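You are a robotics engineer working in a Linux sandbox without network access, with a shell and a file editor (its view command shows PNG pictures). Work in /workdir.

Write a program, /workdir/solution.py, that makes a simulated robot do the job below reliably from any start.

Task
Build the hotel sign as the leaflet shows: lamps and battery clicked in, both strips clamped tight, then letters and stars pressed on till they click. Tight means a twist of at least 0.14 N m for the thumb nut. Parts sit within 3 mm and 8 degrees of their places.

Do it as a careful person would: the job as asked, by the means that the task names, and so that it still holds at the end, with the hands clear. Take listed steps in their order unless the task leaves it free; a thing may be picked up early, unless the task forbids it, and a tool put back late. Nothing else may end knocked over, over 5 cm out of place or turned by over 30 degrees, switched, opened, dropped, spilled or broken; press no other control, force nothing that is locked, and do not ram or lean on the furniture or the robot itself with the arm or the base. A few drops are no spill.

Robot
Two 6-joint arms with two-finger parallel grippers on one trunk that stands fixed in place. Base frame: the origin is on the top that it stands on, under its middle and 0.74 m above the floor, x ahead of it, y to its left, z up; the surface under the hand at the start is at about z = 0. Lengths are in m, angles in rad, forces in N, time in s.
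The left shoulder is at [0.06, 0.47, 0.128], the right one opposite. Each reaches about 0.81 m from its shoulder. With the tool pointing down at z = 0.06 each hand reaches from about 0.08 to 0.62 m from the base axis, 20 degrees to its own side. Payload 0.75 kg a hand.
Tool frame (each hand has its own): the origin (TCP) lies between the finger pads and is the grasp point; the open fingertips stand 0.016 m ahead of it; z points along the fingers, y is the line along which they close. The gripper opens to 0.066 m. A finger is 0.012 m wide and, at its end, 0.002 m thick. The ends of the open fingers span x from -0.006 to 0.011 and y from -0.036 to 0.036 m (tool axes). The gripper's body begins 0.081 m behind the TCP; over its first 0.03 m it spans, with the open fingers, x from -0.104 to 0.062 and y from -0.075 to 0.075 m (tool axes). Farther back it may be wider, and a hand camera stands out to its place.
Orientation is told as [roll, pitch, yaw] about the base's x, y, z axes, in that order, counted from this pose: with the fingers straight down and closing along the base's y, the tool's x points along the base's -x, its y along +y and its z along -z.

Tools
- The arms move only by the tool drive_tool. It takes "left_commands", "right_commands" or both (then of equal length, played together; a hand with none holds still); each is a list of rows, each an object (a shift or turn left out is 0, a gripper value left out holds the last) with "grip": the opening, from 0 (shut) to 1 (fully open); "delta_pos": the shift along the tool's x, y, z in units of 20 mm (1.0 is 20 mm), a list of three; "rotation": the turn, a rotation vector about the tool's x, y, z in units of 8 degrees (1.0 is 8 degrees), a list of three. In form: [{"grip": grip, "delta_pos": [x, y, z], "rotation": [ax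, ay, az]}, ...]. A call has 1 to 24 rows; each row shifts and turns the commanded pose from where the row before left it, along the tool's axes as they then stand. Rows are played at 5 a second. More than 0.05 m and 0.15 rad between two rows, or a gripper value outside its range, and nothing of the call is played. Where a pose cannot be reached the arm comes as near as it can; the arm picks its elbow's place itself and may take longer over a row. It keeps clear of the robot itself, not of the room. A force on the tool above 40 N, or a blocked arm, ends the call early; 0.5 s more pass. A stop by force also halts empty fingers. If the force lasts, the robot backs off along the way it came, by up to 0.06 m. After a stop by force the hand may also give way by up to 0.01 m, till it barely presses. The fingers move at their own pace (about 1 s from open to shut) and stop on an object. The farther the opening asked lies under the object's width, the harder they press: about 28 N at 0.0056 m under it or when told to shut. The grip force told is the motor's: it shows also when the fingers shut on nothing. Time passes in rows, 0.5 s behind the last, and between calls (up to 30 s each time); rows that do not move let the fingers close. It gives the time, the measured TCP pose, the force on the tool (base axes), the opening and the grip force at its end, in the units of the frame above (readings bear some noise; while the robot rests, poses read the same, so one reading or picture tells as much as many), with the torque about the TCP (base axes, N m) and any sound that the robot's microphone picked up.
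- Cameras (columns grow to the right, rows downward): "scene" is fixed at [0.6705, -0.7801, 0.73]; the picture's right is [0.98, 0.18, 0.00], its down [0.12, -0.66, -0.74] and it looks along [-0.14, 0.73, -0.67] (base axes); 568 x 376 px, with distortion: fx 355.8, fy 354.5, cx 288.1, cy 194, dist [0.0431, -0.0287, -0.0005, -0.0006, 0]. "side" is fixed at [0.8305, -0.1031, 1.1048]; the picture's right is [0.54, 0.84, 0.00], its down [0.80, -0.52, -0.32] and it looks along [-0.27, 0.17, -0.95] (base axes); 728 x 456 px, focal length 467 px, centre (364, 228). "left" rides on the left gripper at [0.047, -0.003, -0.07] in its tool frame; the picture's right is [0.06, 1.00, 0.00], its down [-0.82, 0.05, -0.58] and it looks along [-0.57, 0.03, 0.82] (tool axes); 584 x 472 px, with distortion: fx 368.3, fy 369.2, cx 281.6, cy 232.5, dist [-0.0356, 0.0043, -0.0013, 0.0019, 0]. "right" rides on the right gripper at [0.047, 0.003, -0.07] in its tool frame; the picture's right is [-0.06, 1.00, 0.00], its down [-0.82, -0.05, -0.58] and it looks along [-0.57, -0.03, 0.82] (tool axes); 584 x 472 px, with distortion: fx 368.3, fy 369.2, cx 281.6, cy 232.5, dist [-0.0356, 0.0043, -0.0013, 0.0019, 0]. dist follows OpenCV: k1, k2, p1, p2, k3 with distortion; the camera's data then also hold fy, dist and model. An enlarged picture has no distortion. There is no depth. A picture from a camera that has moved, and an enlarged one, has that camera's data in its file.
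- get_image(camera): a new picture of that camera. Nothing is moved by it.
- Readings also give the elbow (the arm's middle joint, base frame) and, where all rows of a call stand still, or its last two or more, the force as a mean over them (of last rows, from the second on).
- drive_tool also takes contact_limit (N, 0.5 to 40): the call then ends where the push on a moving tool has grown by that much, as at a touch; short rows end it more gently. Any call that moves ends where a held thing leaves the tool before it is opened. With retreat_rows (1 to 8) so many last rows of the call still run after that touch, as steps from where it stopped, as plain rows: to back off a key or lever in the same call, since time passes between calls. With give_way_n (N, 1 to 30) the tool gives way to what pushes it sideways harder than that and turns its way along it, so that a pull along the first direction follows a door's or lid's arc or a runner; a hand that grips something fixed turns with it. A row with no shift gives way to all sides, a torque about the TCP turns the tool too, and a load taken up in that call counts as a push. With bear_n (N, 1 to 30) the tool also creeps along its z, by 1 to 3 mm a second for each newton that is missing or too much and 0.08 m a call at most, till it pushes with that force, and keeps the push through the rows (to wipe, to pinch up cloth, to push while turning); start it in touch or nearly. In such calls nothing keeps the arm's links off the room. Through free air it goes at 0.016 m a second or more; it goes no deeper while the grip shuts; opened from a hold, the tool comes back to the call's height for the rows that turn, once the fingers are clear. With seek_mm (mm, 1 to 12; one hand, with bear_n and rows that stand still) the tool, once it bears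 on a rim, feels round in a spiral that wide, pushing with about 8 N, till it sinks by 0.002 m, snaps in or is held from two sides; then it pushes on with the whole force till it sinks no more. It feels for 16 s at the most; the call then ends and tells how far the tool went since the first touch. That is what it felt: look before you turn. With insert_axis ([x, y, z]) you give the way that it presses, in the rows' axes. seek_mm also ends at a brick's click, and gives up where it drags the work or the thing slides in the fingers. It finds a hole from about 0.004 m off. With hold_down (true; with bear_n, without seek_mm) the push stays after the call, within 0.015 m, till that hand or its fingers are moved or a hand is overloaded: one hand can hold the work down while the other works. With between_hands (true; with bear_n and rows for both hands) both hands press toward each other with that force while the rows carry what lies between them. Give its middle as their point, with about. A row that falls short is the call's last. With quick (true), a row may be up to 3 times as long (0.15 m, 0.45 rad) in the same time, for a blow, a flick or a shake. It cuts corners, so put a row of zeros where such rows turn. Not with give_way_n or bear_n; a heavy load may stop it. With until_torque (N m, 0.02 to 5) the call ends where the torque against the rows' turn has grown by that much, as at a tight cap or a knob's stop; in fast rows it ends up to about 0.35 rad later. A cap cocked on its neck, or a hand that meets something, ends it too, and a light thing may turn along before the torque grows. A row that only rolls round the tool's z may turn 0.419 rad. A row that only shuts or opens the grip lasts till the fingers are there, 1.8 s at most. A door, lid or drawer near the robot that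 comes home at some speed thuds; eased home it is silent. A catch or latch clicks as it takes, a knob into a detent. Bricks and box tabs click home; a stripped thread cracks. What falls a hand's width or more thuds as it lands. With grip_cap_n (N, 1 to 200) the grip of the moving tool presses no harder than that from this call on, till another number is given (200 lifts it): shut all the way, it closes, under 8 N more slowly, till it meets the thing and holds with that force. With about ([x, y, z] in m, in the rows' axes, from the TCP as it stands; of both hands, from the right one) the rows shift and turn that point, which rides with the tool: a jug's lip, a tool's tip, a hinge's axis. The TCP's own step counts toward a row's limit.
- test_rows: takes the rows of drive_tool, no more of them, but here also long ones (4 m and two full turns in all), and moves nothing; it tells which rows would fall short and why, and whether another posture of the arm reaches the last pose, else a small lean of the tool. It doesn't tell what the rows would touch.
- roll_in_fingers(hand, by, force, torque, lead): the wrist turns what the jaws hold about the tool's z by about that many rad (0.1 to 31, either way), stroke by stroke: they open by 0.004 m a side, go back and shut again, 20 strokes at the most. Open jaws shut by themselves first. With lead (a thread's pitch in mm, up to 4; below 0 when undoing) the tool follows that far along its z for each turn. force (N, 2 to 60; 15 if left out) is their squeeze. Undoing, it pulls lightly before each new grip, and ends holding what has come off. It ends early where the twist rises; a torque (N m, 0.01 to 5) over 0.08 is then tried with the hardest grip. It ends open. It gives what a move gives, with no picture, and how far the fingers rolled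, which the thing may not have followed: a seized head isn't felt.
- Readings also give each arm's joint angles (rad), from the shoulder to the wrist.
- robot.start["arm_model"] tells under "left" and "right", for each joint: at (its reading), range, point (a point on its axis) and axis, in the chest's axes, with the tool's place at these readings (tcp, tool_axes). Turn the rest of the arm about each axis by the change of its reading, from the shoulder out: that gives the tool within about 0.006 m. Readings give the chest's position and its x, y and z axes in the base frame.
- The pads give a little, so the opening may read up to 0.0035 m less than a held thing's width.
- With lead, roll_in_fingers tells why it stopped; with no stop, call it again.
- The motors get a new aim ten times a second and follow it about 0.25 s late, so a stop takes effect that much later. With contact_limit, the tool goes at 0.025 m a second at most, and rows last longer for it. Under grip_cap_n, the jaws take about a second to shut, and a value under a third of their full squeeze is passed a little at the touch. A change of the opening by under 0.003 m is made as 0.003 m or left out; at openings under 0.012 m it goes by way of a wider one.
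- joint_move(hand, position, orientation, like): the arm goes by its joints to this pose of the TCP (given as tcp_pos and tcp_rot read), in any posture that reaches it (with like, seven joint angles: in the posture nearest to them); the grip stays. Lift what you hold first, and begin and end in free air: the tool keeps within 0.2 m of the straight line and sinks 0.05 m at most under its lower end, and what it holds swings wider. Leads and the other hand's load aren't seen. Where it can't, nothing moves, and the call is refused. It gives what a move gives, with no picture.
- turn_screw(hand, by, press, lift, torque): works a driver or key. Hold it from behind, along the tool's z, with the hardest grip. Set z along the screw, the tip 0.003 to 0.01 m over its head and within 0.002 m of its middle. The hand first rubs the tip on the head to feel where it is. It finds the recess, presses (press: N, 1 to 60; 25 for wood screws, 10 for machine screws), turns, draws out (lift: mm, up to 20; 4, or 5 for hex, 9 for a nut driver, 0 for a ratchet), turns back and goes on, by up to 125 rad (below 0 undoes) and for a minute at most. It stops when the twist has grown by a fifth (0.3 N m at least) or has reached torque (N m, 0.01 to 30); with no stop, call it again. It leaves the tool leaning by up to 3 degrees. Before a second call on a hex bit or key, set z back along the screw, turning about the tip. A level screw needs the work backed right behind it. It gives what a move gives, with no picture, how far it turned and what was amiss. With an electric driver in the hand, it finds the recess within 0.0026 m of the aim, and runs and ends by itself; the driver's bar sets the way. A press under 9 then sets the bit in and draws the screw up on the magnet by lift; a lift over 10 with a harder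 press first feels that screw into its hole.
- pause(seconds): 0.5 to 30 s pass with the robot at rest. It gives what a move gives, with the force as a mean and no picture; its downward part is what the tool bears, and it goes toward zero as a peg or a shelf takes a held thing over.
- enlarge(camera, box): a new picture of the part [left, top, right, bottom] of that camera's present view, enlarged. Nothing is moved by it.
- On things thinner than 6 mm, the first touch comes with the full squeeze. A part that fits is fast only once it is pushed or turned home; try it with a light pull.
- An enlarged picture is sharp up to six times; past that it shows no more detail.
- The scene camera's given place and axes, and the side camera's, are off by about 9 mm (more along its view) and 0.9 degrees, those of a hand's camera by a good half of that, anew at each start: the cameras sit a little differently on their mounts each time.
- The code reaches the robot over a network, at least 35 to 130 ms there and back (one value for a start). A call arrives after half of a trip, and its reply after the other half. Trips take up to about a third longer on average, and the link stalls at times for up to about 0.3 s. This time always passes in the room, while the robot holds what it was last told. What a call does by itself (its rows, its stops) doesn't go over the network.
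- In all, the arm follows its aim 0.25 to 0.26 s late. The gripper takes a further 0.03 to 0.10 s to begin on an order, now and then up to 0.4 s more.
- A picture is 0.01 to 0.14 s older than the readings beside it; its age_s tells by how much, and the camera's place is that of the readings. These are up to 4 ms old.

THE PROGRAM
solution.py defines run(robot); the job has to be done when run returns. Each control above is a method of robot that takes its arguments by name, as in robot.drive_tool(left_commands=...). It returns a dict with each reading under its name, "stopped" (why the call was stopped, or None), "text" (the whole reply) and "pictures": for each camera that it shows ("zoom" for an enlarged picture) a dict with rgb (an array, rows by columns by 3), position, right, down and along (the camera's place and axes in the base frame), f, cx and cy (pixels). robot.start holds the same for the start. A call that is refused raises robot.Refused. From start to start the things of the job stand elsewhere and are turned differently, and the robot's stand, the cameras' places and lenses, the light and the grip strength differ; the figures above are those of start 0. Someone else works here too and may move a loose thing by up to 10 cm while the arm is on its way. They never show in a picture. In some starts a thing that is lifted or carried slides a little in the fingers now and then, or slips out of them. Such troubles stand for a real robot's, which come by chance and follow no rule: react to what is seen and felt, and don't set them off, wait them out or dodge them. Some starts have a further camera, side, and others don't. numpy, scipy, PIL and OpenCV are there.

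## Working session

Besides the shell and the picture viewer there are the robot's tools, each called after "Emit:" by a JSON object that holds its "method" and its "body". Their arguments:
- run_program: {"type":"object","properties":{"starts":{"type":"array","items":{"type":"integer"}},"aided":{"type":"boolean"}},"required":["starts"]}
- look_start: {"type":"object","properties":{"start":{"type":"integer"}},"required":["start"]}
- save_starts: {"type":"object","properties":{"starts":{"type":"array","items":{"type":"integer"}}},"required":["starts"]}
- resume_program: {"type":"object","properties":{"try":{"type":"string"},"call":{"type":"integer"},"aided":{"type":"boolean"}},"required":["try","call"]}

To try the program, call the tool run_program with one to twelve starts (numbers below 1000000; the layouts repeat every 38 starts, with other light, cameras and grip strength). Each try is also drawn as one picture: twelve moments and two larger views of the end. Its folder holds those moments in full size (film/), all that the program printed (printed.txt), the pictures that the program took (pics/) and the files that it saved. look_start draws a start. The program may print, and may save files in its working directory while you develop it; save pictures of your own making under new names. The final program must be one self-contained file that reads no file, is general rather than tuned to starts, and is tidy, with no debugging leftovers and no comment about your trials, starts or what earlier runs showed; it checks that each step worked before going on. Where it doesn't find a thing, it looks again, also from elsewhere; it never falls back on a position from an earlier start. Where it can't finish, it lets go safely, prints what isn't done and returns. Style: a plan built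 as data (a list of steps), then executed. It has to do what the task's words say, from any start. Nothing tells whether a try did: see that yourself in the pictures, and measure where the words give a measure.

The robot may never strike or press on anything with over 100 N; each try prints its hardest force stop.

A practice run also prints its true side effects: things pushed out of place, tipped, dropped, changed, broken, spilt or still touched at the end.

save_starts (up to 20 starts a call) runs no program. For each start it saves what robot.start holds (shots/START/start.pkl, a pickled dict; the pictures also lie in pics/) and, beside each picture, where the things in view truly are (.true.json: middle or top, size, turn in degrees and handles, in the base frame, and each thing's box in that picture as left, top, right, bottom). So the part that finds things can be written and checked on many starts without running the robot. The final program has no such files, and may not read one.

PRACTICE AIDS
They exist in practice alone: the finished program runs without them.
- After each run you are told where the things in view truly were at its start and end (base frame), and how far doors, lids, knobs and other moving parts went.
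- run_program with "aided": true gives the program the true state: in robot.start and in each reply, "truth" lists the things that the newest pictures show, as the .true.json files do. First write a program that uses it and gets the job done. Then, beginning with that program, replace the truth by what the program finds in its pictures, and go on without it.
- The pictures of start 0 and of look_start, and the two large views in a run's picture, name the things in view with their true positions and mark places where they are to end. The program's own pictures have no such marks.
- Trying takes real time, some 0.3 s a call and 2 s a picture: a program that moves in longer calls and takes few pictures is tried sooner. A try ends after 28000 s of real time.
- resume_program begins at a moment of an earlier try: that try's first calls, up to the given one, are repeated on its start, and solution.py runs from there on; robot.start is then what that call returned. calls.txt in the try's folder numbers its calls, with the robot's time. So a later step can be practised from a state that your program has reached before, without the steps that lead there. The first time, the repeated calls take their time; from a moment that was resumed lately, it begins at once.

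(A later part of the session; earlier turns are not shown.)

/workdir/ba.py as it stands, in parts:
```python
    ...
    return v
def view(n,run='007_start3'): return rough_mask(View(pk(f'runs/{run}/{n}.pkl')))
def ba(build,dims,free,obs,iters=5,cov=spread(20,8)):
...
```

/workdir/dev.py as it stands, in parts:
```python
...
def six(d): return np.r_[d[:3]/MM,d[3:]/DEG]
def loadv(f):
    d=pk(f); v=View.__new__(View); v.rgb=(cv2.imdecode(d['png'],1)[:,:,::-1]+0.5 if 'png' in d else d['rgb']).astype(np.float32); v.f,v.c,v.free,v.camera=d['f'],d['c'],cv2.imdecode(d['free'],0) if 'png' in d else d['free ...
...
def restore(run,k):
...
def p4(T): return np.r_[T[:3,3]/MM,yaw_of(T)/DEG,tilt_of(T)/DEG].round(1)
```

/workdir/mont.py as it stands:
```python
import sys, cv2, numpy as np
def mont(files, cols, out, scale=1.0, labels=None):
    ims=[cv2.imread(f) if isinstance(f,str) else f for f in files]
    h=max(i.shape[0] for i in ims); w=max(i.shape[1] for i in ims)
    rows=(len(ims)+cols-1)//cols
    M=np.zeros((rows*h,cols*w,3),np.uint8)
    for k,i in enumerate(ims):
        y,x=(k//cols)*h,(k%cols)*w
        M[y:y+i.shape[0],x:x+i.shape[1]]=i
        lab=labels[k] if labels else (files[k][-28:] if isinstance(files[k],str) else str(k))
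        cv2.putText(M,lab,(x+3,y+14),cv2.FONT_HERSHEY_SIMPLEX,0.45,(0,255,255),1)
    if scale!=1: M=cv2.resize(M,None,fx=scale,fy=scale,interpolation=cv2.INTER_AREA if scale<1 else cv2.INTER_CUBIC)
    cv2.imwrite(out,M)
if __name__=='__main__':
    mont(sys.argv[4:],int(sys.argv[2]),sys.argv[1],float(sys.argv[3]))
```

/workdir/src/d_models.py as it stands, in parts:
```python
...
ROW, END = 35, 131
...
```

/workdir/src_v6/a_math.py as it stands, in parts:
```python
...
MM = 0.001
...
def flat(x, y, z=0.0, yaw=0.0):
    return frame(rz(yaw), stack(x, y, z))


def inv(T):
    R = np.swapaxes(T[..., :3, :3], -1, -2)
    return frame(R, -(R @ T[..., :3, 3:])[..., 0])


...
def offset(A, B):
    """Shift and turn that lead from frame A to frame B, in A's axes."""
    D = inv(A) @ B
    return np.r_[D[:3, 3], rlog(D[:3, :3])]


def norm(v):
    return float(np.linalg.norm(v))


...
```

View /workdir/tmp/o.png

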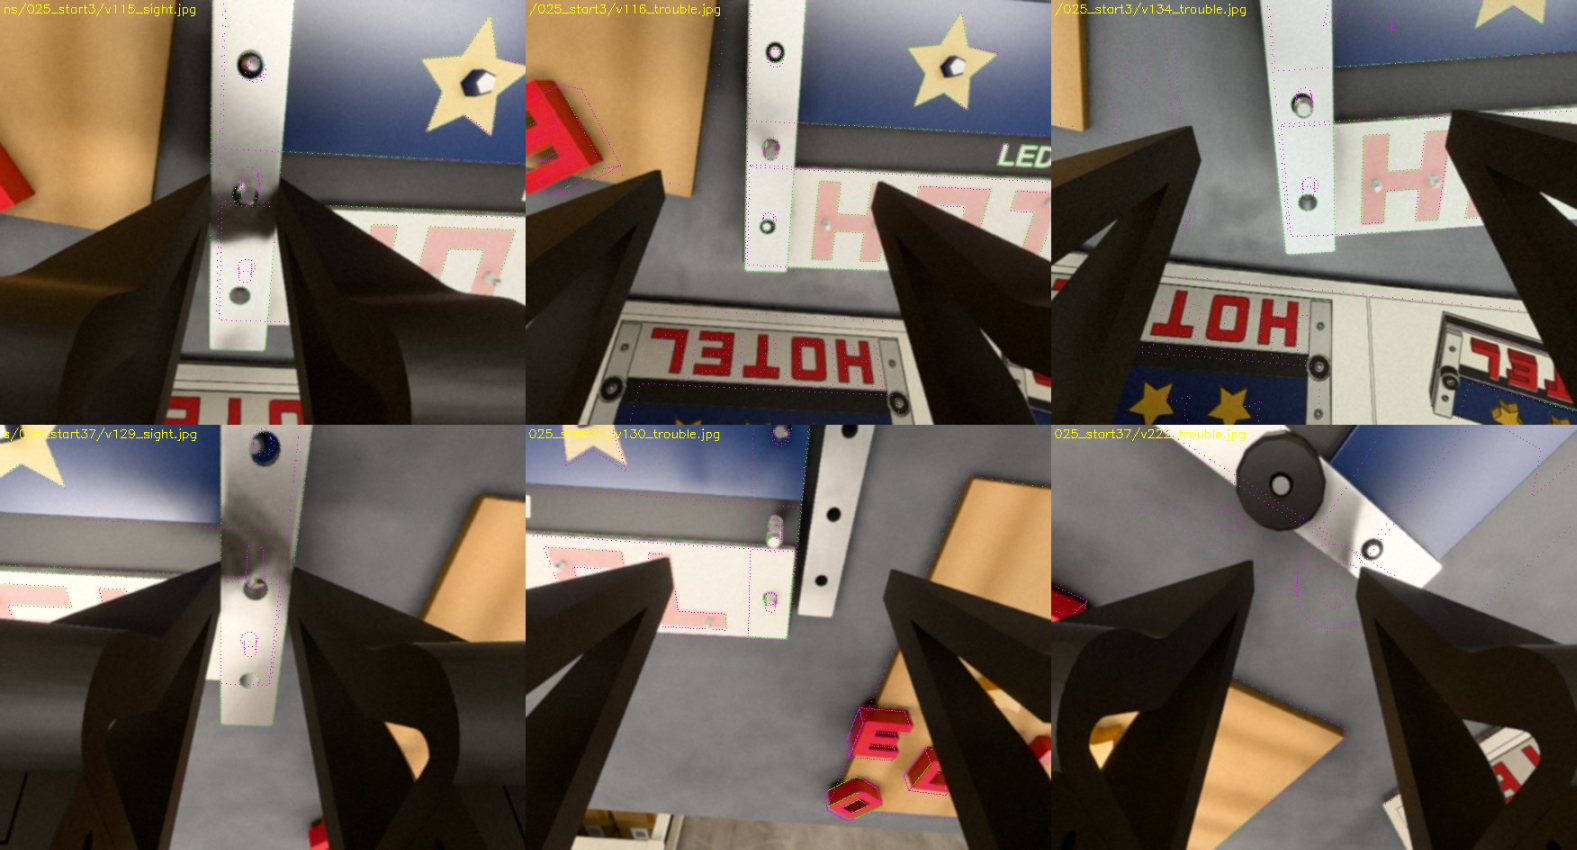

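```bash
cd /workdir && cat src/f_world.py src/e_hand.py
```

```text
# ---------------------------------------------------------------- what stands where

AREA = (0.10, 0.80, -0.72, 0.68)
COUNT = {"case": 1, "leaflet": 1, "board": 2, "star strip": 1, "letter strip": 1, "bar": 2,
         "battery": 1, "nut": 2, "lamp": 4, **dict.fromkeys("HOTEL", 1), "star": 3}
SYMMETRY = {"board": 2, "bar": 2, "battery": 2, "lamp": 2, "H": 2, "O": 2, "star": 5, "nut": 6}
LOOKALIKES = {"case": ((0, math.pi),), "star strip": ((0, math.pi), (0.06, 0), (-0.06, 0))}
FURNITURE = ("case", "leaflet", "board")
MARGINS = (1, 2, 4, 7, 11, 14)
LEVEL = spread((3, 3, 1.5), (0.7, 0.7, 4))
TILTED = spread((2, 2, 3), (12, 12, 4))
TOPPLED = 50 * DEG


def leaning(x, y, yaw):
    """The frame of the leaflet with the middle of its lower edge at x, y."""
    return flat(x, y, 3 * MM, yaw) @ frame(rz(TURN / 4) @ rx(60 * DEG))


def level(T, z=None):
    return flat(*T[:2, 3], T[2, 3] if z is None else z, yaw_of(T))


class Thing:
    def __init__(self, kind, pose):
        self.kind, self.pose, self.origin, self.shape, self.misses = kind, pose, pose, HANDLED[kind], 0

    @property
    def middle(self):
        return apply(self.pose, UP * self.shape.top / 2)

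    def hull(self, view):
        return cv2.convexHull(view.pixels(self.shape.point, self.pose).astype(np.float32))


class Relief:
    """The height of everything on the table, on a grid of 1 mm, widened by each of the margins."""

    STEP = 0.25 * MM

    def __init__(self, things):
        self.corner = np.array(AREA[::2])
        size = np.round((np.array(AREA[1::2]) - self.corner) / MM).astype(int)
        height = np.zeros(size[::-1], np.float32)
        for thing in things:
            T, shape = thing.pose, thing.shape
            if tilt_of(T) < 5 * DEG:
                M = np.c_[T[:2, :2] * shape.CELL, T[:2, :2] @ shape.corner + T[:2, 3] - self.corner] / MM
                layer = cv2.warpAffine(shape.height, M, tuple(size), flags=cv2.INTER_NEAREST, borderValue=-1)
                np.maximum(height, layer + np.float32(T[2, 3]), out=height)
            elif thing.kind != "leaflet":
                P = apply(T, shape.point)
                hull = cv2.convexHull(np.round((P[:, :2] - self.corner) / MM).astype(np.int32))
                np.maximum(height, cv2.fillConvexPoly(np.zeros_like(height), hull, P[:, 2].max()), out=height)
        height = cv2.convertScaleAbs(height, alpha=1 / self.STEP)
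        self.maps = np.array([height] + [cv2.dilate(height, disc(r)) for r in MARGINS])
        self.leaflets = [inv(t.pose) for t in things if t.kind == "leaflet"]

    def height(self, P, margin=-1):
        j, i = np.moveaxis(np.round((P[..., :2] - self.corner) / MM).astype(int), -1, 0)
        return self.STEP * self.maps[margin + 1, i.clip(0, self.maps.shape[1] - 1), j.clip(0, self.maps.shape[2] - 1)]

    def from_leaflet(self, P):
        gap = np.full(P.shape[:-1], np.inf)
        for T in self.leaflets:
            local = apply(T, P)
            gap = np.minimum(gap, np.linalg.norm(local - local.clip((-0.21, 0, -0.01), (0.21, 0.297, 0)), axis=-1))
        return gap

    def gaps(self, hand, T, opening):
        """How far the gripper stays above the table's things, with three margins, and how far
        gripper and arm stay from the leaflet."""
        points, finger, margin = GRIPPER
        P = apply(T, points) + finger * (T[:, :3, 1] * np.reshape(opening, (-1, 1)) / 2)[:, None]
        bottom = P[..., 2] - np.take(MARGINS, margin) * 0.4 * MM
        over = [(bottom - self.height(P, np.minimum(margin + k, 5))).min(-1) for k in range(3)]
        middles, radii = hand.spheres(hand.ik(T))
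        beside = np.minimum(self.from_leaflet(P).min(-1) - 5 * MM, (self.from_leaflet(middles) - radii).min(-1))
        return over, beside

    def cost(self, hand, T, opening, wary=6 * MM):
        """How awkward each of these poses of the tool is; infinite where it can't be taken."""
        shape = T.shape[:-2]
        T, opening = T.reshape(-1, 4, 4), np.broadcast_to(opening, shape).ravel()
        cost = hand.strain(T)
        reached = np.flatnonzero(np.isfinite(cost))
        for part in (reached[i:i + 300] for i in range(0, len(reached), 300)):
            over, beside = self.gaps(hand, T[part], opening[part])
            extra = 0.5 * (over[1] < -MM) + 0.3 * (over[2] < -MM) + 40 * np.maximum(wary + 0.015 - beside, 0)
            cost[part] += np.where((over[0] < -MM) | (beside < wary), np.inf, extra)
        return cost.reshape(shape)


class World:
    def __init__(self):
        self.things, self.built, self.reliefs = [], [], {}

    def of(self, kind):
        return [t for t in self.things if t.kind == kind]

    def build(self, built):
        """Note which parts are on the case, each with its seat."""
        self.built, shape = built, case_shape()
        for kind, seat in built:
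            shape.add(SHAPES[kind], seat)
            for x, y, radius in PINS.get(kind, ()):
                shape.solid(ring(x, y + seat[1, 3] / MM, radius), RIM + STRIP + 7)
        self.of("case")[0].shape = shape.done()

    def mark_tray(self):
        """The board that the strips lie on has rails."""
        for board in self.of("board"):
            for strip in self.of("star strip"):
                x, y, _ = apply(inv(board.pose), strip.pose[:3, 3])
                if abs(x) < 0.15 and abs(y) < 0.125 and board.shape is not TRAY:
                    board.shape, board.pose = TRAY, board.pose @ flat(0, 0, 0, math.pi * (y > 0))

    def relief(self, *without):
        things = [t for t in self.things if t not in without]
        key = tuple((t.shape, t.pose.round(3).tobytes()) for t in things)
        relief = self.reliefs.pop(key, None) or Relief(things)
        self.reliefs = dict(list(self.reliefs.items())[-3:] + [(key, relief)])
        return relief

    def ground(self):
        return self.relief(*(t for t in self.things if t.kind not in FURNITURE))

    def floor(self, kind, T):
        """The height at which a thing of this kind comes to lie at T."""
        if kind in FURNITURE:
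            return 0.0
        P = apply(T, SHAPES[kind].point)
        return float(np.percentile(self.ground().height(P if kind in RAILED else (P + 3 * T[:3, 3]) / 4), 97))

    def settle(self, view, kind, T, cov):
        """Fit a loose thing that is near T as one that lies level, or else tilted or on its side."""
        shape = SHAPES[kind]
        if kind == "leaflet":
            return view.track(shape, T, cov + spread(2, 1))
        pivot, eye = flat(0, 0, -shape.top), view.camera[:3, 3]
        ray = apply(T, UP * shape.top / 2) + UP * shape.top / 2 - eye
        rest = level(T)
        for _ in range(2):
            z = self.floor(kind, rest)
            rest = flat(*(eye + ray * (z + shape.top - eye[2]) / ray[2])[:2], z, yaw_of(T))
        fit = view.track(shape, rest, cov + carry(LEVEL, pivot), 2)
        tilted = 5 * DEG < tilt_of(T) < TOPPLED
        if kind in FURNITURE + RAILED[:2] or not 0.25 * (not tilted) <= fit.support < 0.9:
            return fit
        others = []
        if tilted or fit.support < 0.7 or self.uneven(kind, fit.pose):
            others += [view.track(shape, S, cov + carry(TILTED, pivot), 3) for S in [fit.pose] + [T] * tilted]
        if kind in ("lamp", "battery"):
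            for k in (-1, 1):
                roll = frame(rx(k * TURN / 4), (0, k * shape.top / 2, shape.high[1]))
                others.append(view.track(shape, level(fit.pose, z) @ roll, carry(cov + LEVEL + spread(2, 0), roll), 3))
        others = [f for f in others if f.evidence > 1.15 * fit.evidence and tilt_of(f.pose) > 5 * DEG and f.pose[2, 3] > -5 * MM]
        return max(others, key=lambda f: f.support + 0.04 * f.pose[:3, 2] @ T[:3, 2], default=fit)

    def uneven(self, kind, T):
        """Whether there is an edge or another thing here that a thing could be propped on."""
        size = norm(SHAPES[kind].high)
        others = (t for t in self.things if t.kind not in FURNITURE)
        beside = any(0.012 < norm(t.pose[:2, 3] - T[:2, 3]) < size + min(norm(t.shape.high), 0.03) for t in others)
        return beside or np.ptp(self.ground().height(apply(T, SHAPES[kind].point * 1.4))) > 2 * MM

    def guesses(self, view, kind, shape=None):
        """Places in a picture where a thing of this kind may be, each with a score."""
        shape, fold = shape or SHAPES[kind], SYMMETRY.get(kind, 1)
        if kind == "leaflet":
            plans = (Plan(view, leaning(x, 0, a * DEG), (-0.6, 0.6, -0.15, 0.4), 4 * MM)
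                     for x, a in zip(*every((0.26, 0.29, 0.32, 0.35, 0.38), (-14, 0, 14))))
            found = [g for plan in plans for g in plan.search(shape, 0, np.arange(-9, 10, 3) * DEG, 1, 100)]
            return [(s, leaning(*(T[:3, 3] - T[:3, 1] * (T[2, 3] - 3 * MM) / T[2, 1])[:2], yaw_of(T) - TURN / 4))
                    for s, T in sorted(found, key=lambda g: -g[0])[:3]]
        radius = norm(shape.high - shape.low) / 2
        cell = 1.5 * MM if radius < 0.1 else 4 * MM
        z, height = {"case": (14 * MM, 14 * MM), "board": (6 * MM, 6 * MM)}.get(kind, (19 * MM, shape.top))
        if (z, cell) not in view.plans:
            view.plans[z, cell] = Plan(view, flat(0, 0, z), AREA, cell)
        count = math.ceil(TURN / fold * radius / (2.5 * cell))
        return view.plans[z, cell].search(shape, height, np.arange(count) * TURN / fold / count, 8,
                                          50 if radius < 0.1 else 110)

    def find(self, views, wanted, doubt=spread(0, 0), anywhere=False):
        """Look in these pictures for so many more things of each kind, and note them."""
        guesses = []
        for view in views:
            guesses += [(score, kind, view, T) for kind in wanted if wanted[kind] > 0 for score, T in self.guesses(view, kind)
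                        if score > 0.3 and not self.taken(view, kind, T, anywhere)]
            view.plans.clear()
        fits, tried = [], dict.fromkeys(wanted, 0)
        for score, kind, view, T in sorted(guesses, key=lambda g: -g[0]):
            if tried[kind] < 4 + 3 * wanted[kind]:
                tried[kind] += 1
                fit = self.settle(view, kind, T, doubt)
                for x, yaw in LOOKALIKES.get(kind, ()):
                    other = self.settle(view, kind, fit.pose @ flat(x, 0, 0, yaw), doubt)
                    fit = other if other.support > fit.support and other.evidence > 0.7 * fit.evidence else fit
                whole = fit.share > 0.3 if kind in FURNITURE else fit.share > 0.6 and fit.pose[2, 3] > -8 * MM
                if fit.support > 0.6 and whole:
                    fits.append((fit.support * min(fit.share, 1) ** 0.35 * fit.evidence ** 0.15, kind, view, fit))
        wanted, found = dict(wanted), []
        for _, kind, view, fit in sorted(fits, key=lambda f: -f[0]):
            if wanted[kind] > 0 and not self.taken(view, kind, fit.pose, anywhere):
                wanted[kind] -= 1
                found.append(Thing(kind, fit.pose))
                self.things.append(found[-1])
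                found[-1].fit = fit
        return found

    def check(self, view):
        """Correct the loose things that a picture shows, and forget those that it should show but doesn't."""
        for thing in [t for t in self.things if t.kind not in ("case", "leaflet")]:
            if view.usable(view.pixels(thing.shape.point, thing.pose)).mean() > (0.4 if thing.kind == "board" else 0.8):
                fit = self.settle(view, thing.kind, thing.pose, spread(2, 2))
                if fit.support > 0.55:
                    thing.pose = fit.pose
                else:
                    self.things.remove(thing)

    def taken(self, view, kind, T, anywhere):
        """Whether something known already shows where this thing would be."""
        uv = tuple(view.pixels(UP * SHAPES[kind].top, T))
        if kind in ("case", "leaflet"):
            return False
        if kind == "board":
            return any(norm(t.pose[:3, 3] - T[:3, 3]) < 0.25 for t in self.things if t.kind in ("board", "case"))
        others = [t for t in self.things if t.kind != "board" and not (anywhere and t.kind == "case")]
        others += [Thing(kind, case.pose @ seat) for case in self.of("case") for like, seat in self.built if like == kind]
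        return any(cv2.pointPolygonTest(t.hull(view), uv, True) > -4 for t in others)


# ---------------------------------------------------------------- arms

OPEN = 66 * MM
JOINTS = [0, 1, 3, 4, 5, 6]
LOW = np.array([-3.0, -1.0, 0.16, -3.0, 0.25, -3.0])
HIGH = np.array([3.0, 1.39, 2.5, 3.0, 2.17, 3.0])
STIFFNESS, FRICTION = np.array([80.0, 230, 400, 25, 100, 8]), 8.0
CREEP = np.array([[0, 0, -4.7, 0, 0.5, 0], [0, 0, 6.1, 2.2, 3.5, 2.8], [0, 0, -1.3, -1.0, -0.9, -1.2]]) * 0.001
SLACK = np.array([[-2, -45, -10, -2, -4, -3], [2, -6, 2, 2, 4, 3]]) * 0.001


def tool_at(tip, yaw, lean=0.0):
    """The tool's frame with the fingertips at tip; a lean above 0 swings the camera overhead."""
    R = rz(yaw) @ DOWN @ ry(lean)
    return frame(R, np.asarray(tip, float) - R @ TIP)


def above(T, height):
    """The tool drawn back from T: straight up at first, then along its fingers."""
    return shifted(T, UP * height - max(height - 0.03, 0) * T[..., :3, 2] * (1, 1, 0))


def gripper_points():
    """Points on the shut gripper, the finger that each rides on, and the margin that it stands for."""
    rows = []
    for z in (15.5, 11, 6, 0, -7, -15, -25, -38, -52, -66):
        back = 15.5 - z
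        for x in np.linspace(-1.1 - 0.34 * back, 9.2 + 0.2 * back, 3):
            rows += [(x, k * (2.2 + 0.39 * back), z, k, (back > 12) + 2 * (back > 35)) for k in (-1, 1)]
    rows += [(x, 0, 15.5, k, 0) for x in (-1.1, 9.2) for k in (-1, 1)]
    rows += [(x, y, -81, 0, 4) for x in np.linspace(-104, 62, 8) for y in np.linspace(-75, 75, 7)]
    rows += [(x, y, -58, 0, 3) for x in (40, 52, 64) for y in (-22, -8, 8, 22)]
    rows = np.array(rows)
    return rows[:, :3] * MM, rows[:, 3:4], rows[:, 4].astype(int)


GRIPPER = gripper_points()


class Hand:
    """An arm. q is what its joints read, aim what they were told, and error what has to be
    added to q to give the tool's true pose; lag is how far they stay behind going down and up."""

    def __init__(self, robot, name):
        self.robot, self.name = robot, name
        model, picture = robot.start["arm_model"][name], robot.start["pictures"][name]
        point, chest = np.array(model["point"]), UP * robot.start["chest position"][2]
        self.shoulder = point[1] + chest
        self.links = norm(point[3] - point[1]), norm(point[5] - point[3]), norm(model["tcp"] - point[5])
        q = self.ik(frame(np.array(model["tool_axes"]).T, model["tcp"] + chest))
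        self.zero = q - np.array(model["at"])[JOINTS] * self.signs(q, model)
        self.sign = self.signs(q, model)
        self.heard = ""
        self.read(robot.start)
        self.aim, self.way, self.synced = self.q.copy(), np.zeros(6), False
        self.lag = SLACK.copy()
        self.error, self.side = np.zeros(6), np.sign(self.shoulder[1])
        self.load, self.hold, self.held, self.support, self.parked = None, None, 0.0, 0.0, False
        self.mount = self.find_mount(picture)

    def signs(self, q, model):
        axes = self.jacobian(q)[3:].T @ self.fk(q)[:3, :3].T
        return np.sign((axes * np.array(model["axis"])[JOINTS]).sum(1))

    def find_mount(self, picture):
        """The camera's true place on the gripper, from where the fingers show in its picture."""
        told = inv(self.tcp) @ View.told(picture)
        view = View(picture, told)
        view.rgb = 16 * np.sqrt(np.maximum(view.rgb, 0))
        fit = view.track(finger_shape(self.width / MM), np.eye(4), carry(spread(6, 0.35), inv(told)))
        return inv(fit.pose) @ told

    def read(self, reply):
        name = self.name
        self.reply = reply
        turn = Rotation.from_euler("xyz", reply[name + "_tcp_rot"]).as_matrix()
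        self.tcp = frame(turn @ DOWN, reply[name + "_tcp_pos"])
        self.q = self.zero + self.sign * np.array(reply[name + "_joint angles"])[JOINTS]
        self.width = reply[name + "_width"]
        self.force = np.array(reply.get(name + "_mean force", reply[name + "_force"]))
        self.torque = reply[name + "_moment"][2]
        self.heard += reply.get("heard", "")

    # kinematics

    def ik(self, T):
        a, b, c = self.links
        x, y, z = np.moveaxis(T[..., :3, 3] - c * T[..., :3, 2] - self.shoulder, -1, 0)
        waist, out = np.arctan2(y, x), np.hypot(x, y)
        elbow = np.arccos(np.clip((out ** 2 + z ** 2 - a * a - b * b) / (2 * a * b), -1, 1))
        shoulder = np.arctan2(out, z) - np.arctan2(b * np.sin(elbow), a + b * np.cos(elbow))
        M = ry(-shoulder - elbow) @ rz(-waist) @ T[..., :3, :3]
        return stack(waist, shoulder, elbow, np.arctan2(M[..., 1, 2], M[..., 0, 2]),
                     np.arccos(np.clip(M[..., 2, 2], -1, 1)), np.arctan2(M[..., 2, 1], -M[..., 2, 0]))

    def fk(self, q):
        a, b, c = self.links
        q = np.moveaxis(q, -1, 0)
        upper = rz(q[0]) @ ry(q[1])
        fore = upper @ ry(q[2])
        R = fore @ rz(q[3]) @ ry(q[4]) @ rz(q[5])
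        return frame(R, self.shoulder + a * upper[..., 2] + b * fore[..., 2] + c * R[..., 2])

    def spheres(self, q):
        """Middles and radii of spheres that enclose the arm's links."""
        upper = rz(q[..., 0]) @ ry(q[..., 1])
        elbow = self.shoulder + self.links[0] * upper[..., 2]
        knee = self.shoulder + 0.3 * (upper @ ry(-math.atan2(0.06, 0.3)))[..., 2]
        wrist = elbow + self.links[1] * (upper @ ry(q[..., 2]))[..., 2]
        tool = self.fk(q)
        chain = ((self.shoulder, knee, np.linspace(0.4, 1, 11), 0.034), (knee, elbow, (0.5, 1), 0.05),
                 (elbow, wrist, (0.08, 0.16), 0.045), (elbow, wrist, np.linspace(0.25, 1, 10), 0.036),
                 (wrist, tool[..., :3, 3], (0.15, 0.3, 0.45), 0.04))
        middles = [a + t * (b - a) for a, b, steps, _ in chain for t in steps]
        return np.stack(middles, -2), np.array([r for _, _, steps, r in chain for _ in steps])

    def jacobian(self, q):
        T = self.fk(q)
        return np.array([offset(T, moved) / 1e-5 for moved in self.fk(q + 1e-5 * np.eye(6))]).T

    def joints_for(self, T):
        return np.clip(self.ik(T) - self.error, LOW, HIGH)

    def strain(self, T):
        """How badly a pose suits the arm: 0 at ease, about 1 nearly stretched, infinite out of reach."""
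        exact = self.ik(T)
        q = exact - self.error
        room = np.minimum(np.minimum(q - LOW, HIGH - q).min(-1), exact[..., 2] - 0.15)
        cost = np.maximum(0.9 - exact[..., 2], 0) ** 2 * 3 + np.maximum(0.12 - room, 0) * 8
        return np.where(room > 0, cost, np.inf)

    @property
    def pose(self):
        return self.fk(self.q + self.error)

    @property
    def tip(self):
        return apply(self.pose, TIP)

    # moving

    def jump(self, q):
        """Go by the joints; this also sets anew what they were told."""
        T = self.fk(q)
        reading = np.zeros(7)
        reading[JOINTS] = (q - self.zero) * self.sign
        turn = Rotation.from_matrix(T[:3, :3] @ DOWN).as_euler("xyz")
        try:
            self.read(self.robot.joint_move(hand=self.name, position=T[:3, 3].tolist(),
                                            orientation=turn.tolist(), like=reading.tolist()))
        except self.robot.Refused:
            return self.play([q])
        self.aim, self.way, self.synced = q.copy(), np.sign(q - self.aim), not self.reply["stopped"]
        return self.reply

    def play(self, aims, grip=None, **options):
        """Send the joints through these aims, in as many rows as that takes."""
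        rows, last = [], self.aim
        for aim in aims:
            most = 0.4 if np.array_equal(aim[:5], last[:5]) else 0.13
            for count in range(1, 200):
                poses = self.fk(np.linspace(last, aim, count + 1))
                steps = np.array(list(map(offset, poses, poses[1:])))
                if (np.linalg.norm(steps.reshape(-1, 2, 3), axis=2) < (0.04, most)).all() \
                        and np.abs(aim - last).max() < 0.4 * count:
                    break
            for step in steps:
                step = (step / np.repeat([0.02, 8 * DEG], 3)).round(6).tolist()
                rows.append({"delta_pos": step[:3], "rotation": step[3:]})
                if grip is not None:
                    rows[-1]["grip"] = float(np.clip(grip / OPEN, 0, 1))
            self.way = np.where(np.abs(aim - last) > 0.0005, np.sign(aim - last), self.way)
            last = aim
        self.aim = np.array(last)
        for i in range(0, len(rows), 24):
            self.read(self.robot.drive_tool(**{self.name + "_commands": rows[i:i + 24]}, **options))
            if self.reply["stopped"]:
                self.aim, self.synced = self.q + self.lag.mean(0), False
                break
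        return self.reply

    def glide(self, *poses, step=0.03, grip=None, **options):
        """Move the tool along straight lines through these poses, making up for the joints' friction."""
        before, path = self.q, [self.q]
        for start, end in zip((self.pose,) + poses, poses):
            d = offset(start, end)
            count = math.ceil(max(norm(d[:3]) / step, norm(d[3:]) / 0.1) - 1e-6)
            path += [self.joints_for(start @ nudge(d * (i + 1) / count)) for i in range(count)]
        aims, lag = [], self.aim - self.q
        for a, b in zip(path, path[1:]):
            lag = np.where(np.abs(b - a) * len(path) < 0.001, lag, np.where(b > a, self.lag[1], self.lag[0]))
            aims.append(b + lag)
        reply = self.play(aims, grip, **options)
        moved = self.q[1] - before[1]
        if self.synced and not options and abs(moved) > 0.003 and moved * (path[-1] - path[-2])[1] > 0:
            way = int(moved > 0)
            self.lag[way, 1] += 0.5 * np.clip(self.aim[1] - self.q[1] - self.lag[way, 1], -0.008, 0.008)
        return reply

    def levers(self, point):
        """How each joint shifts a point that rides with the tool, and turns the tool (base axes)."""
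        J, T = self.jacobian(self.q + self.error), self.pose
        turn = T[:3, :3] @ J[3:]
        return np.vstack([T[:3, :3] @ J[:3] - skew(point - T[:3, 3]) @ turn, turn])

    def inch(self, point, shift, turn=0.0):
        """Shift a point that rides with the tool and turn the tool about the upright, by the wrist and,
        for height, the elbow: waist and shoulder stick too much for small steps, so they are left at rest."""
        ways = [0, 1, 2, 5] if abs(shift[2]) > 2 * MM else [0, 1, 5]
        step, lag = np.zeros(6), self.aim - self.q
        step[-len(ways):] = np.linalg.solve(self.levers(point)[ways, -len(ways):], np.r_[shift, 0, 0, turn][ways])
        lag = np.where(np.abs(step) > 0.001, CREEP[0] + CREEP[1] * np.sign(step) + CREEP[2] * self.way + 0.37 * lag, lag)
        aim = self.q + step + np.r_[self.lag.mean(0)[:2], lag[2:]]
        return self.play([aim, aim])

    def bear(self, point, force, turn):
        """Tell the joints what it takes to meet this force at a point that rides with the tool, and to turn
        the tool about that point. A part of the force goes into the big joints' friction and spares the wrist."""
        J, share = self.levers(point), np.repeat([1, max(1 - FRICTION / norm(force), 0)], 3)
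        aim = self.q + self.lag.mean(0) + np.linalg.solve(J, np.r_[0, 0, 0, turn]) - J[:3].T @ force * share / STIFFNESS
        count = math.ceil(norm(offset(self.fk(self.aim), self.fk(aim))[:3]) / 0.01)
        return self.play(list(np.linspace(self.aim, aim, count + 1)[1:]) + [aim] * 3)

    def roll(self, angle, **options):
        aim = np.r_[self.aim[:5], angle]
        return self.play([aim] * 3, **options)

    def grip(self, opening, **options):
        return self.play([self.aim], opening, **options)

    def spread(self):
        if self.width < OPEN - 4 * MM:
            self.grip(OPEN)

    def look(self):
        reply = self.robot.get_image(camera=self.name)
        self.heard += reply.get("heard", "")
        view = View(reply["pictures"][self.name], self.pose @ self.mount)
        front, back, heel, ridge = np.array(FINGER) + (0, self.width / MM / 2, 0)
        outline = np.array([ridge + (ridge - front) * 0.6, front, back, heel + (heel - back) * 0.5])
        for k in (-1, 1):
            uv, side = view.pixels(outline * (MM, k * MM, MM), self.pose), view.c[0] + k * 2000
            cv2.fillPoly(view.free, [np.round(np.vstack([uv, (side, 2000), (side, uv[0, 1])])).astype(np.int32)], 0)
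        view.free = cv2.erode(view.free, np.ones((5, 5)))
        return view


class Calibration:
    """Learns the errors of both arms' joints from their views of the case, which lies level."""

    def __init__(self, hands):
        self.state, self.doubt, self.known = np.zeros(15), np.zeros((15, 15)), False
        self.part = {hand: slice(6 * i, 6 * i + 6) for i, hand in enumerate(hands)}
        self.last = {hand: hand.q for hand in hands}
        for hand, own in self.part.items():
            hand.error = self.state[own]
            J = hand.jacobian(hand.ik(tool_at((0.42, 0.55 * hand.shoulder[1], 0.05), 0)))[:3]
            self.doubt[own, own] = np.linalg.inv(np.eye(6) / (3 * DEG) ** 2 + J.T @ J / (6 * MM) ** 2)

    def learn(self, hand, view, fit, touched=True):
        """Take in one fit of the case, set the view's camera right and return the case's pose."""
        seen, own = inv(view.camera) @ fit.pose, self.part[hand]
        self.doubt[own, own] += np.eye(6) * (0.0008 + 0.004 * norm(hand.q - self.last[hand])) ** 2
        self.doubt[12:, 12:] += touched * np.diag([1.5 * MM, 1.5 * MM, 0.5 * DEG]) ** 2
        self.last[hand], noise = hand.q, 6 * fit.cov + spread(0.3, 0.15)

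        def miss(x):
            return offset(hand.fk(hand.q + x[own]) @ hand.mount @ seen, flat(x[12], x[13], 0, x[14]))

        for fresh in (not self.known, True):
            start, doubt = self.state.copy(), self.doubt.copy()
            if fresh:
                start[12:], doubt[12:], doubt[:, 12:] = np.r_[fit.pose[:2, 3], yaw_of(fit.pose)], 0, 0
                doubt[12:, 12:] = np.diag([0.1, 0.1, 1.0]) ** 2
            x = start
            for _ in range(3):
                r = miss(x)
                H = np.array([(miss(x + 1e-5 * e) - r) / 1e-5 for e in np.eye(15)]).T
                r = r + H @ (start - x)
                S = np.linalg.inv(H @ doubt @ H.T + noise)
                x = start - doubt @ H.T @ S @ r
            if r @ S @ r < 25:
                self.state[:], self.doubt, self.known = x, doubt - doubt @ H.T @ S @ H @ doubt, True
                break
        view.camera = hand.pose @ hand.mount
        return view.camera @ seen

    def unsure(self, hand, T):
        """Covariance of the pose T of a thing at rest as this hand's camera will find it."""
        J, own = hand.jacobian(hand.q + hand.error), self.part[hand]
        return carry(J @ self.doubt[own, own] @ J.T, inv(hand.pose) @ T)
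```

```bash
cd /workdir && grep -n "v114" -A14 runs/025_start3/log.txt | cut -c1-220; echo; grep -n "STEP 11" -A48 runs/025_start37/log.txt | cut -c1-200
```

```text
364:  sight 0.87 rel [ 0.1  0.  22.3 -0.5 -0.1  0.1] K [ 3.4  0.1 18. ] case 0.82 [391.7 -96.3  -0.1 -82.2   0.6] v114
365-     l inch #326 t 378.1 tip [374.2  35.2  40.3] dq [  2   0  36   6 -47 -14] lag [ -2 -26  -5   1  -3  -1] F [ 4.2 -7.7  0.1] Mz 0.08 w 18.9 28.7  
366-  sight 0.90 rel [ 1.9  0.4 11.5 -0.7  1.   0.2] K [ 3.   0.  17.9] case 0.84 [392.5 -96.5  -0.  -82.1   0.3] v115
367-     l glide #328 t 379.8 tip [374.7  34.3  33.9] dq [  2  24 -22  -7  14  12] lag [  2   3 -13  -3   0   1] F [-7.9 11.2  4.2] Mz -0.02 w 18.9 28.4  
368-     l grip #329 t 380.8 tip [373.9  34.9  29. ] dq [ 0  9  0 -2  0  0] lag [  2  -6 -13  -1   0   1] F [-5.5  8.7  1.2] Mz 0.03 w 34.9 0.0  
369-     l glide #330 t 382.0 tip [369.6  35.8  73.1] dq [ -5 -51 -63 -14 117  26] lag [ -4 -47 -15   2   4   2] F [ 0.5  0.  -5.6] Mz -0.04 w 34.9 0.0  
370-     l grip #331 t 383.2 tip [368.3  34.8  74.8] dq [-4 -3  0  2  1 -3] lag [  0 -44 -15   0   3   5] F [ 2.  -2.7 -3.2] Mz 0.03 w 65.9 0.1  
371-!!! TROUBLE in see_laid the bar hasn't come down on its seat v116
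372-     l jump #333 t 385.8 tip [372.2 449.4 220.1] dq [  984  -737   523  -243   288 -1656] lag [  6 -29   1  -7   3  -3] F [ 7.8 -1.5  2.2] Mz -0.02 w 65.9 0.0  
373-     r jump #334 t 387.4 tip [ 379.8 -173.8  150.1] dq [ 702  466 -357  -59  -47 -552] lag [  5  -2 -14  -3  -5  -6] F [-6.7 -5.9 -1.6] Mz -0.04 w 34.9 0.2  
374-     r grip #335 t 388.6 tip [ 380.8 -172.1  149.1] dq [ 3  7 -7 -4  0 -1] lag [ 2 -9 -7  1 -5 -5] F [-6.4 -6.7 -2.5] Mz -0.02 w 65.9 0.0  
375-   case 0.70 [395.4 -93.   -0.6 -81.5   0.7] err [ 1.3  0.7 -1.2 -3.8 -0.2  2.2] v117
376-     r jump #337 t 390.8 tip [ 372.8 -449.4  220.8] dq [-717 -473  373   67   44  535] lag [ -3 -31   5   2   2   6] F [7.5 0.8 1.4] Mz 0.0 w 65.9 0.0  
377-     l jump #338 t 392.9 tip [367.6  40.8 183. ] dq [-1087   649  -663   506   -70  1467] lag [ -1  -5 -13   5   0   7] F [-4.7 10.2 -4.1] Mz -0.01 w 65.9 0.1  
378-  find {'star': 1} star 0.87/0.72 [424 -24  29  64  19]

376:STEP 11 lay on a clamp bar call 336 t 362.6 cpu 59 MB 240
377-  route bar [ 398 -228   12   76   13] ('right', 'lean', -11, 'open', 35, 'tip', [0, 1, 1], 'elbow 1.54')
378-     r jump #337 t 366.4 tip [ 403.5 -232.5   82.8] dq [ -221  -257   400   178   -61 -3129] lag [ -3 -40   1   4  -2  -6] F [10.3  5.9  0.5] Mz 0.06 w 66.0 0.0  
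379-  thing 0.98 [ 400.3 -226.8   10.5   76.6   12.3] change [ 1.2 -1.5 -1.5  0.4  2.1  0.4] v119
380-     r glide #339 t 367.5 tip [ 400.6 -227.6   40.6] dq [  21   65   50   -9 -101    5] lag [ 7 -3  6 -3 -7 10] F [2.9 1.1 3. ] Mz 0.04 w 66.0 0.1  
381-  thing 0.97 [ 400.  -226.5   10.7   76.8   12.1] change [0.3 0.3 0.3 0.1 0.3 0.2] v120
382-     r grip #341 t 369.3 tip [ 400.6 -228.8   39.1] dq [ 1  2  2 -7 -2  7] lag [ 6 -5  4  4 -5  3] F [-0.2 -0.7  2.6] Mz -0.02 w 35.0 0.1  
383-     r glide #342 t 370.2 tip [ 399.7 -227.2   12.5] dq [  6  41  33   2 -75  -9] lag [ 2  2 -1  9  1 -6] F [2.6 0.9 3.2] Mz 0.07 w 35.0 0.1  
384-     r inch #343 t 371.2 tip [ 397.9 -226.6   12. ] dq [ 0  2  0  7  5 -5] lag [  0 -27  -1   5   2  -2] F [ 0.9  1.  -1.8] Mz 0.03 w 35.0 0.1  
385-     r grip #344 t 372.4 tip [ 397.5 -225.8   12.1] dq [ 0  0  0  5  0 -2] lag [  0 -27  -1   0   2   0] F [ 0.7  0.8 -0.4] Mz 0.0 w 18.8 32.4  
386-     r glide #345 t 373.7 tip [ 402.  -230.4   74.3] dq [-13 -85 -94 -16 178  28] lag [ -1 -44 -19   1   9  -3] F [-1.2 -0.8 -5.2] Mz -0.07 w 18.8 32.8  
387-  load 0.93 K [ 6.8 -0.1 15.6] v121
388-  onward 3.8 ([414, 46, 28, -56, 0], 'REST', 'lean', -22, 'elbow 0.74') tip [-0.1  2.5  1.2] firm [0.]
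389-     r jump #347 t 376.8 tip [402.4  35.4 110.2] dq [ 489  354 -672 -326 -151 2892] lag [  3  -3 -23  -4   9   4] F [ -8.6 -14.3  -3.9] Mz 0.01 w 18.8 33.4  
390-     r glide #348 t 378.0 tip [416.4  45.6  35.3] dq [ -12  138   -7   -5 -110    9] lag [ 1 -7 -3 -6 -4  7] F [2.  3.3 2.8] Mz 0.0 w 18.8 33.3  
391-     r inch #349 t 378.9 tip [415.   47.1  38.6] dq [  0   0 -12  12  12  -4] lag [  0 -25 -20  -3   6  -1] F [-7.  -9.2 -2.5] Mz 0.03 w 18.8 32.8  
392-     r glide #350 t 380.1 tip [417.6  49.7  27.8] dq [  3  12  19 -19 -46  11] lag [  2 -11  13  -2  -4   7] F [ 6.2  9.3 13.4] Mz -0.01 w 18.8 32.9  
393-     r grip #351 t 381.9 tip [416.8  51.2  29.3] dq [ 2 -3  2  0 -5  3] lag [ 0 -8 11 -2  1  4] F [2.5 4.2 2.1] Mz -0.06 w 34.7 0.0  
394-     r glide #352 t 383.0 tip [410.7  45.2  66.6] dq [  4 -49 -39   8 108 -12] lag [  2 -58  -1   2  -3   0] F [ 0.3 -0.5 -5.3] Mz 0.03 w 35.0 0.1  
395-  route bar [415  50  27 -56   0] ('left', 'lean', 0, 'open', 35, 'tip', [0, 0, -1], 'elbow 0.77')
396-     r glide #353 t 383.8 tip [409.3  44.5  70.3] dq [  0   0 -15   6  23  -5] lag [  2 -54 -16  -2   5  -2] F [ 0.4 -0.9 -5.5] Mz 0.03 w 35.0 0.0  
397-     r jump #354 t 385.7 tip [ 373.4 -449.2  221.9] dq [-950 -927  825  155  431 -691] lag [ -4 -32   5   4   5  -5] F [9.  0.5 2.8] Mz -0.04 w 35.0 0.0  
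398-     l jump #355 t 387.5 tip [414.3  52.1 110.6] dq [-806  878 -918    6   33 1432] lag [ -1   1 -25  -3   7   6] F [-9.6 12.4 -2.6] Mz 0.03 w 66.0 0.0  
399-  thing 0.96 [415.6  47.5  27.4 -56.1   0. ] change [ 2.3 -0.5  0.4 -0.   0.  -0.5] v122
400-     l glide #357 t 388.6 tip [413.3  48.9  54.9] dq [  -5   35  122    0 -143   10] lag [  1   8 -22  -5   7   7] F [ 1.9 -1.4  3. ] Mz 0.04 w 66.0 0.0  
401-  thing 0.97 [416.   47.6  26.3 -56.1   0.2] change [ 0.1  0.4 -1.1 -0.1  0.1 -0. ] v123
402-     l grip #359 t 389.9 tip [413.3  49.   53.7] dq [ 0  0  4  0 -4  4] lag [  1   8 -26  -5  11   3] F [ 1.8 -1.7  3.3] Mz 0.04 w 35.0 0.0  
403-     l glide #360 t 390.8 tip [414.2  47.2  27.2] dq [  0  33  28  -2 -56   1] lag [ 6  2  2 -5 -9  4] F [ 0.4 -1.1 10.2] Mz 0.0 w 34.7 0.0  
404-     l inch #361 t 391.8 tip [414.5  47.5  27.2] dq [-2  0  0  7  0  0] lag [  2 -25   2   2 -10  -4] F [ 2.4 -3.9  3.5] Mz 0.03 w 34.7 0.1  
405-     l inch #362 t 392.7 tip [414.9  47.6  27.2] dq [ 0  0  0  2 -1  0] lag [  0 -25   2   6  -9  -4] F [ 2.4 -5.4  2.7] Mz 0.01 w 35.0 0.0  
406-     l grip #363 t 393.7 tip [415.1  47.7  27.2] dq [0 0 0 1 0 0] lag [  0 -25   2   5  -9  -4] F [ 1.  -2.3  1.7] Mz 0.0 w 18.8 33.1  
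407-     l glide #364 t 394.8 tip [416.8  47.7  72.3] dq [   0   -7 -138    6  155    2] lag [ -2 -68  14  -1 -12   2] F [ 0.4  0.6 -4.3] Mz 0.0 w 18.8 32.6  
408-  load 0.80 K [ 3.9  0.1 16.5] v124
409-  onward 0.0 ([408, 132, 27, 94, 0], 'SEAT', 'lean', 1, 'elbow 1.19') tip [-0.1  0.1  1. ] firm [0.]
410-     l jump #366 t 397.6 tip [406.6 130.9  93.9] dq [  119  -285   431   -27  -133 -2501] lag [  4 -49   2   1  -6  -3] F [  9.5 -10.   -0.4] Mz 0.02 w 18.8 33.4  
411-  sight 0.88 rel [-1.3 -1.6 60.9  1.6  0.2 -0.6] K [ 4.   0.  16.7] case 0.68 [415.6   4.2   0.5  94.5   1.5] v125
412-     l glide #368 t 398.9 tip [404.7 134.5  76.4] dq [ -7 -14  77  23 -84 -23] lag [ -3 -44   3   2 -10  -3] F [ 9.7 -8.3 -0.5] Mz -0.02 w 18.8 33.2  
413-  sight 0.88 rel [ 0.3  0.8 44.8 -1.  -0.2  0.1] K [ 4.   0.  16.6] case 0.65 [415.2   4.9   0.8  94.4   0.8] v126
414-     l glide #370 t 400.3 tip [404.1 137.3  54.6] dq [ 10  25  31 -14 -41  14] lag [ 0  0 -9 -3  1  3] F [-1.5  1.7  2.2] Mz 0.03 w 18.8 33.2  
415-  sight 0.85 rel [ 2.4  1.3 24.8  0.4 -0.7  0.6] K [ 4.1  0.  16.4] case 0.65 [414.6   4.8   0.3  94.    0.4] v127
416-     l inch #372 t 401.6 tip [405.2 135.5  52.5] dq [  0   3   0  -3 -11  11] lag [  0 -28  -9  -2  -2   2] F [ 3.7 -3.9 -0.5] Mz 0.03 w 18.8 33.3  
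417-  sight 0.85 rel [ 0.3  0.5 23.5  0.3 -0.3  0.1] K [ 4.1  0.  16.3] case 0.66 [414.5   4.9   0.1  93.9   0.3] v128
418-     l inch #374 t 403.0 tip [405.2 135.5  44.5] dq [  0  -7  39   0 -54   0] lag [  0 -18  -5   4  -4   2] F [ 5.7 -5.6  7.7] Mz 0.0 w 18.8 32.7  
419-  sight 0.87 rel [-0.  -0.1 15.9 -0.4  0.5 -0.2] K [ 4.2  0.  16.1] case 0.66 [414.5   5.    0.2  94.2   0.2] v129
420-     l glide #376 t 404.5 tip [406.2 134.7  43.8] dq [  0  -5  10   1 -19  -4] lag [ 0 31  1  2 -8 -4] F [-3.   2.5 23.2] Mz 0.0 w 18.8 33.0  
421-     l grip #377 t 406.4 tip [405.8 135.1  43.2] dq [ 0  0  2  0  0 -3] lag [ 0 31 -1  2 -8 -1] F [ 2.6 -2.6  1.2] Mz 0.02 w 35.0 0.0  
422-     l glide #378 t 407.6 tip [406.1 135.9  74.6] dq [  0 -35 -51   4  85   0] lag [  0 -48 -14  -2   7  -3] F [ 0.6  0.  -5.7] Mz 0.0 w 35.0 0.0  
423-     l grip #379 t 408.7 tip [406.2 135.9  75.6] dq [ 0 -2  0  0  0  0] lag [  0 -46 -14  -2   7  -3] F [ 2.4 -2.  -4.2] Mz -0.01 w 66.0 0.1  
424-!!! TROUBLE in see_laid the bar hasn't come down on its seat v130
```

```bash
cd /workdir && export PYTHONPATH=$PYTHONPATH:. && cat > tmp/r1.py <<'E'
from dev import *
import sys
for run,n in (('025_start3','v116_trouble'),('025_start3','v134_trouble')):
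    v,poses=loadv(f'runs/{run}/{n}.pkl')
    b=restore(run,10)
    print([ (t.kind) for t in b.world.things])
    case=poses[[t.kind for t in b.world.things].index('case')] 
    seat=flat(-END*MM,0,27*MM)
    for T in poses:
        r=inv(case@seat)@T
        if norm(r[:3,3])<0.03: print(n,p4(r), six(offset(np.eye(4),r)))
E
python3 tmp/r1.py; grep -h "laid rel" runs/025*/log.txt | cut -c1-100 | head -60
```

```text
['case', 'leaflet', 'board', 'bar', 'bar', 'nut', 'nut', 'board', 'E', 'T', 'L', 'H', 'O', 'star', 'star', 'star']
v116_trouble [ -0.1   0.7   2.9 180.    0.1] [ -0.12   0.68   2.9    0.03  -0.17 179.98]
['case', 'leaflet', 'board', 'bar', 'bar', 'nut', 'nut', 'board', 'E', 'T', 'L', 'H', 'O', 'star', 'star', 'star']
v134_trouble [-0.7  0.4 10.8 -0.   0.9] [-0.67  0.44 10.83  0.9  -0.04 -0.04]
  laid rel [ 0.2 -0.7  0.6 -0.2 -0.  -0. ] case 0.80 [392.4 -16.4   0.4 -81.    0.2] v109
  laid rel [-0.1 -0.4 -0.6 -0.1  0.1  0.2] case 0.87 [392.7 -16.    0.  -81.3   0.1] v119
  laid rel [-0.1 -0.8  0.1 -0.5 -0.8  0.3] case 0.93 [388.3 -10.2   0.2 -80.8   0.7] v144
  laid rel [ 0.4 -0.2 -0.1 -1.   0.1 -0.2] case 0.89 [387.8 -13.    0.1 -80.9   0.1] v164
  laid rel [-1.   0.9  3.5  1.   0.1 -0. ] case 0.82 [388.  -16.5  -0.1 -80.4   0.4] v193
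  laid rel [ 0.4  0.6  0.1 -0.  -0.  -0.1] case 0.84 [ 465.1 -161.     0.   135.7    0.1] v120
  laid rel [ 0.5  0.4  0.2 -0.2 -0.3 -0.2] case 0.83 [ 465.4 -161.9   -0.   135.7    0.2] v135
  laid rel [-0.1  0.4 -0.1  0.  -0.4 -0.3] case 0.96 [ 464.8 -162.2   -0.   135.5    0.1] v144
  laid rel [ 0.1 -0.1 -0.9  0.  -0.2  0.4] case 0.86 [ 465.1 -163.1   -0.1  135.8    0.2] v153
  laid rel [ 0.5 -0.6  4.6 -0.1 -1.5  0.1] case 0.86 [ 465.8 -163.     0.2  135.6    0.2] v163
  laid rel [-0.  -0.5  4.1 -0.8 -0.1  0.3] case 0.85 [ 465.2 -163.9    0.   135.7    0.2] v186
  laid rel [ 0.5 -0.6  0.8 -0.  -0.1 -0. ] case 0.84 [394.2 -99.    0.1 -81.8   0.1] v086
  laid rel [ 0.1  0.4 -0.5  0.5 -0.   0.3] case 0.86 [395.4 -98.4  -0.5 -82.    0.2] v100
  laid rel [-0.4 -0.   0.9 -0.2 -0.2  0.1] case 0.86 [417.7   1.9   0.   94.2   0. ] v095
  laid rel [ 0.3  0.1 -0.2 -0.7 -0.1 -0.3] case 0.82 [417.7   1.6  -0.1  94.1   0.1] v106
  laid rel [-0.5 -0.1 -1.6 -0.7 -0.2 -0.8] case 0.97 [417.6   1.4  -0.1  94.2   0.1] v117
  laid rel [ 0.8 -0.8 -0.2  0.7  0.3 -0.1] case 0.83 [476.2   0.2  -0.4  92.8   0.2] v154
  laid rel [-0.4  0.   4.6  0.1 -0.3  0.1] case 0.78 [475.7   0.2   0.   92.5   0.1] v167
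  laid rel [-0.3 -1.8  1.5  2.  -0.6 -0.1] case 0.78 [478.4  -0.5  -0.1  92.4   0.1] v201
  laid rel [ 0.2 -0.6  0.8 -0.2  0.   0. ] case 0.76 [428.7 -12.5   0.  -89.6   0.1] v096
  laid rel [-0.6 -0.3 -0.9 -0.3  0.3  0.3] case 0.86 [428.6 -12.   -0.3 -90.    0.1] v110
  laid rel [ 1.5  1.  -0.7 -0.  -0.1  0.2] case 0.74 [429.6 -12.1   0.3 -89.8   0.8] v126
  laid rel [ 0.1  0.2 -0.   0.7 -0.8  0.3] case 0.84 [432.5 -10.6  -0.2 -89.6   0.6] v155
  laid rel [ 1.3 -0.9  4.4  0.   1.1 -0.1] case 0.73 [432.  -13.    0.1 -89.1   0.4] v184
  laid rel [-1.  -0.1  5.4  0.3 -0.1  0.2] case 0.84 [431.7 -16.1  -0.1 -88.4   0.2] v205
```

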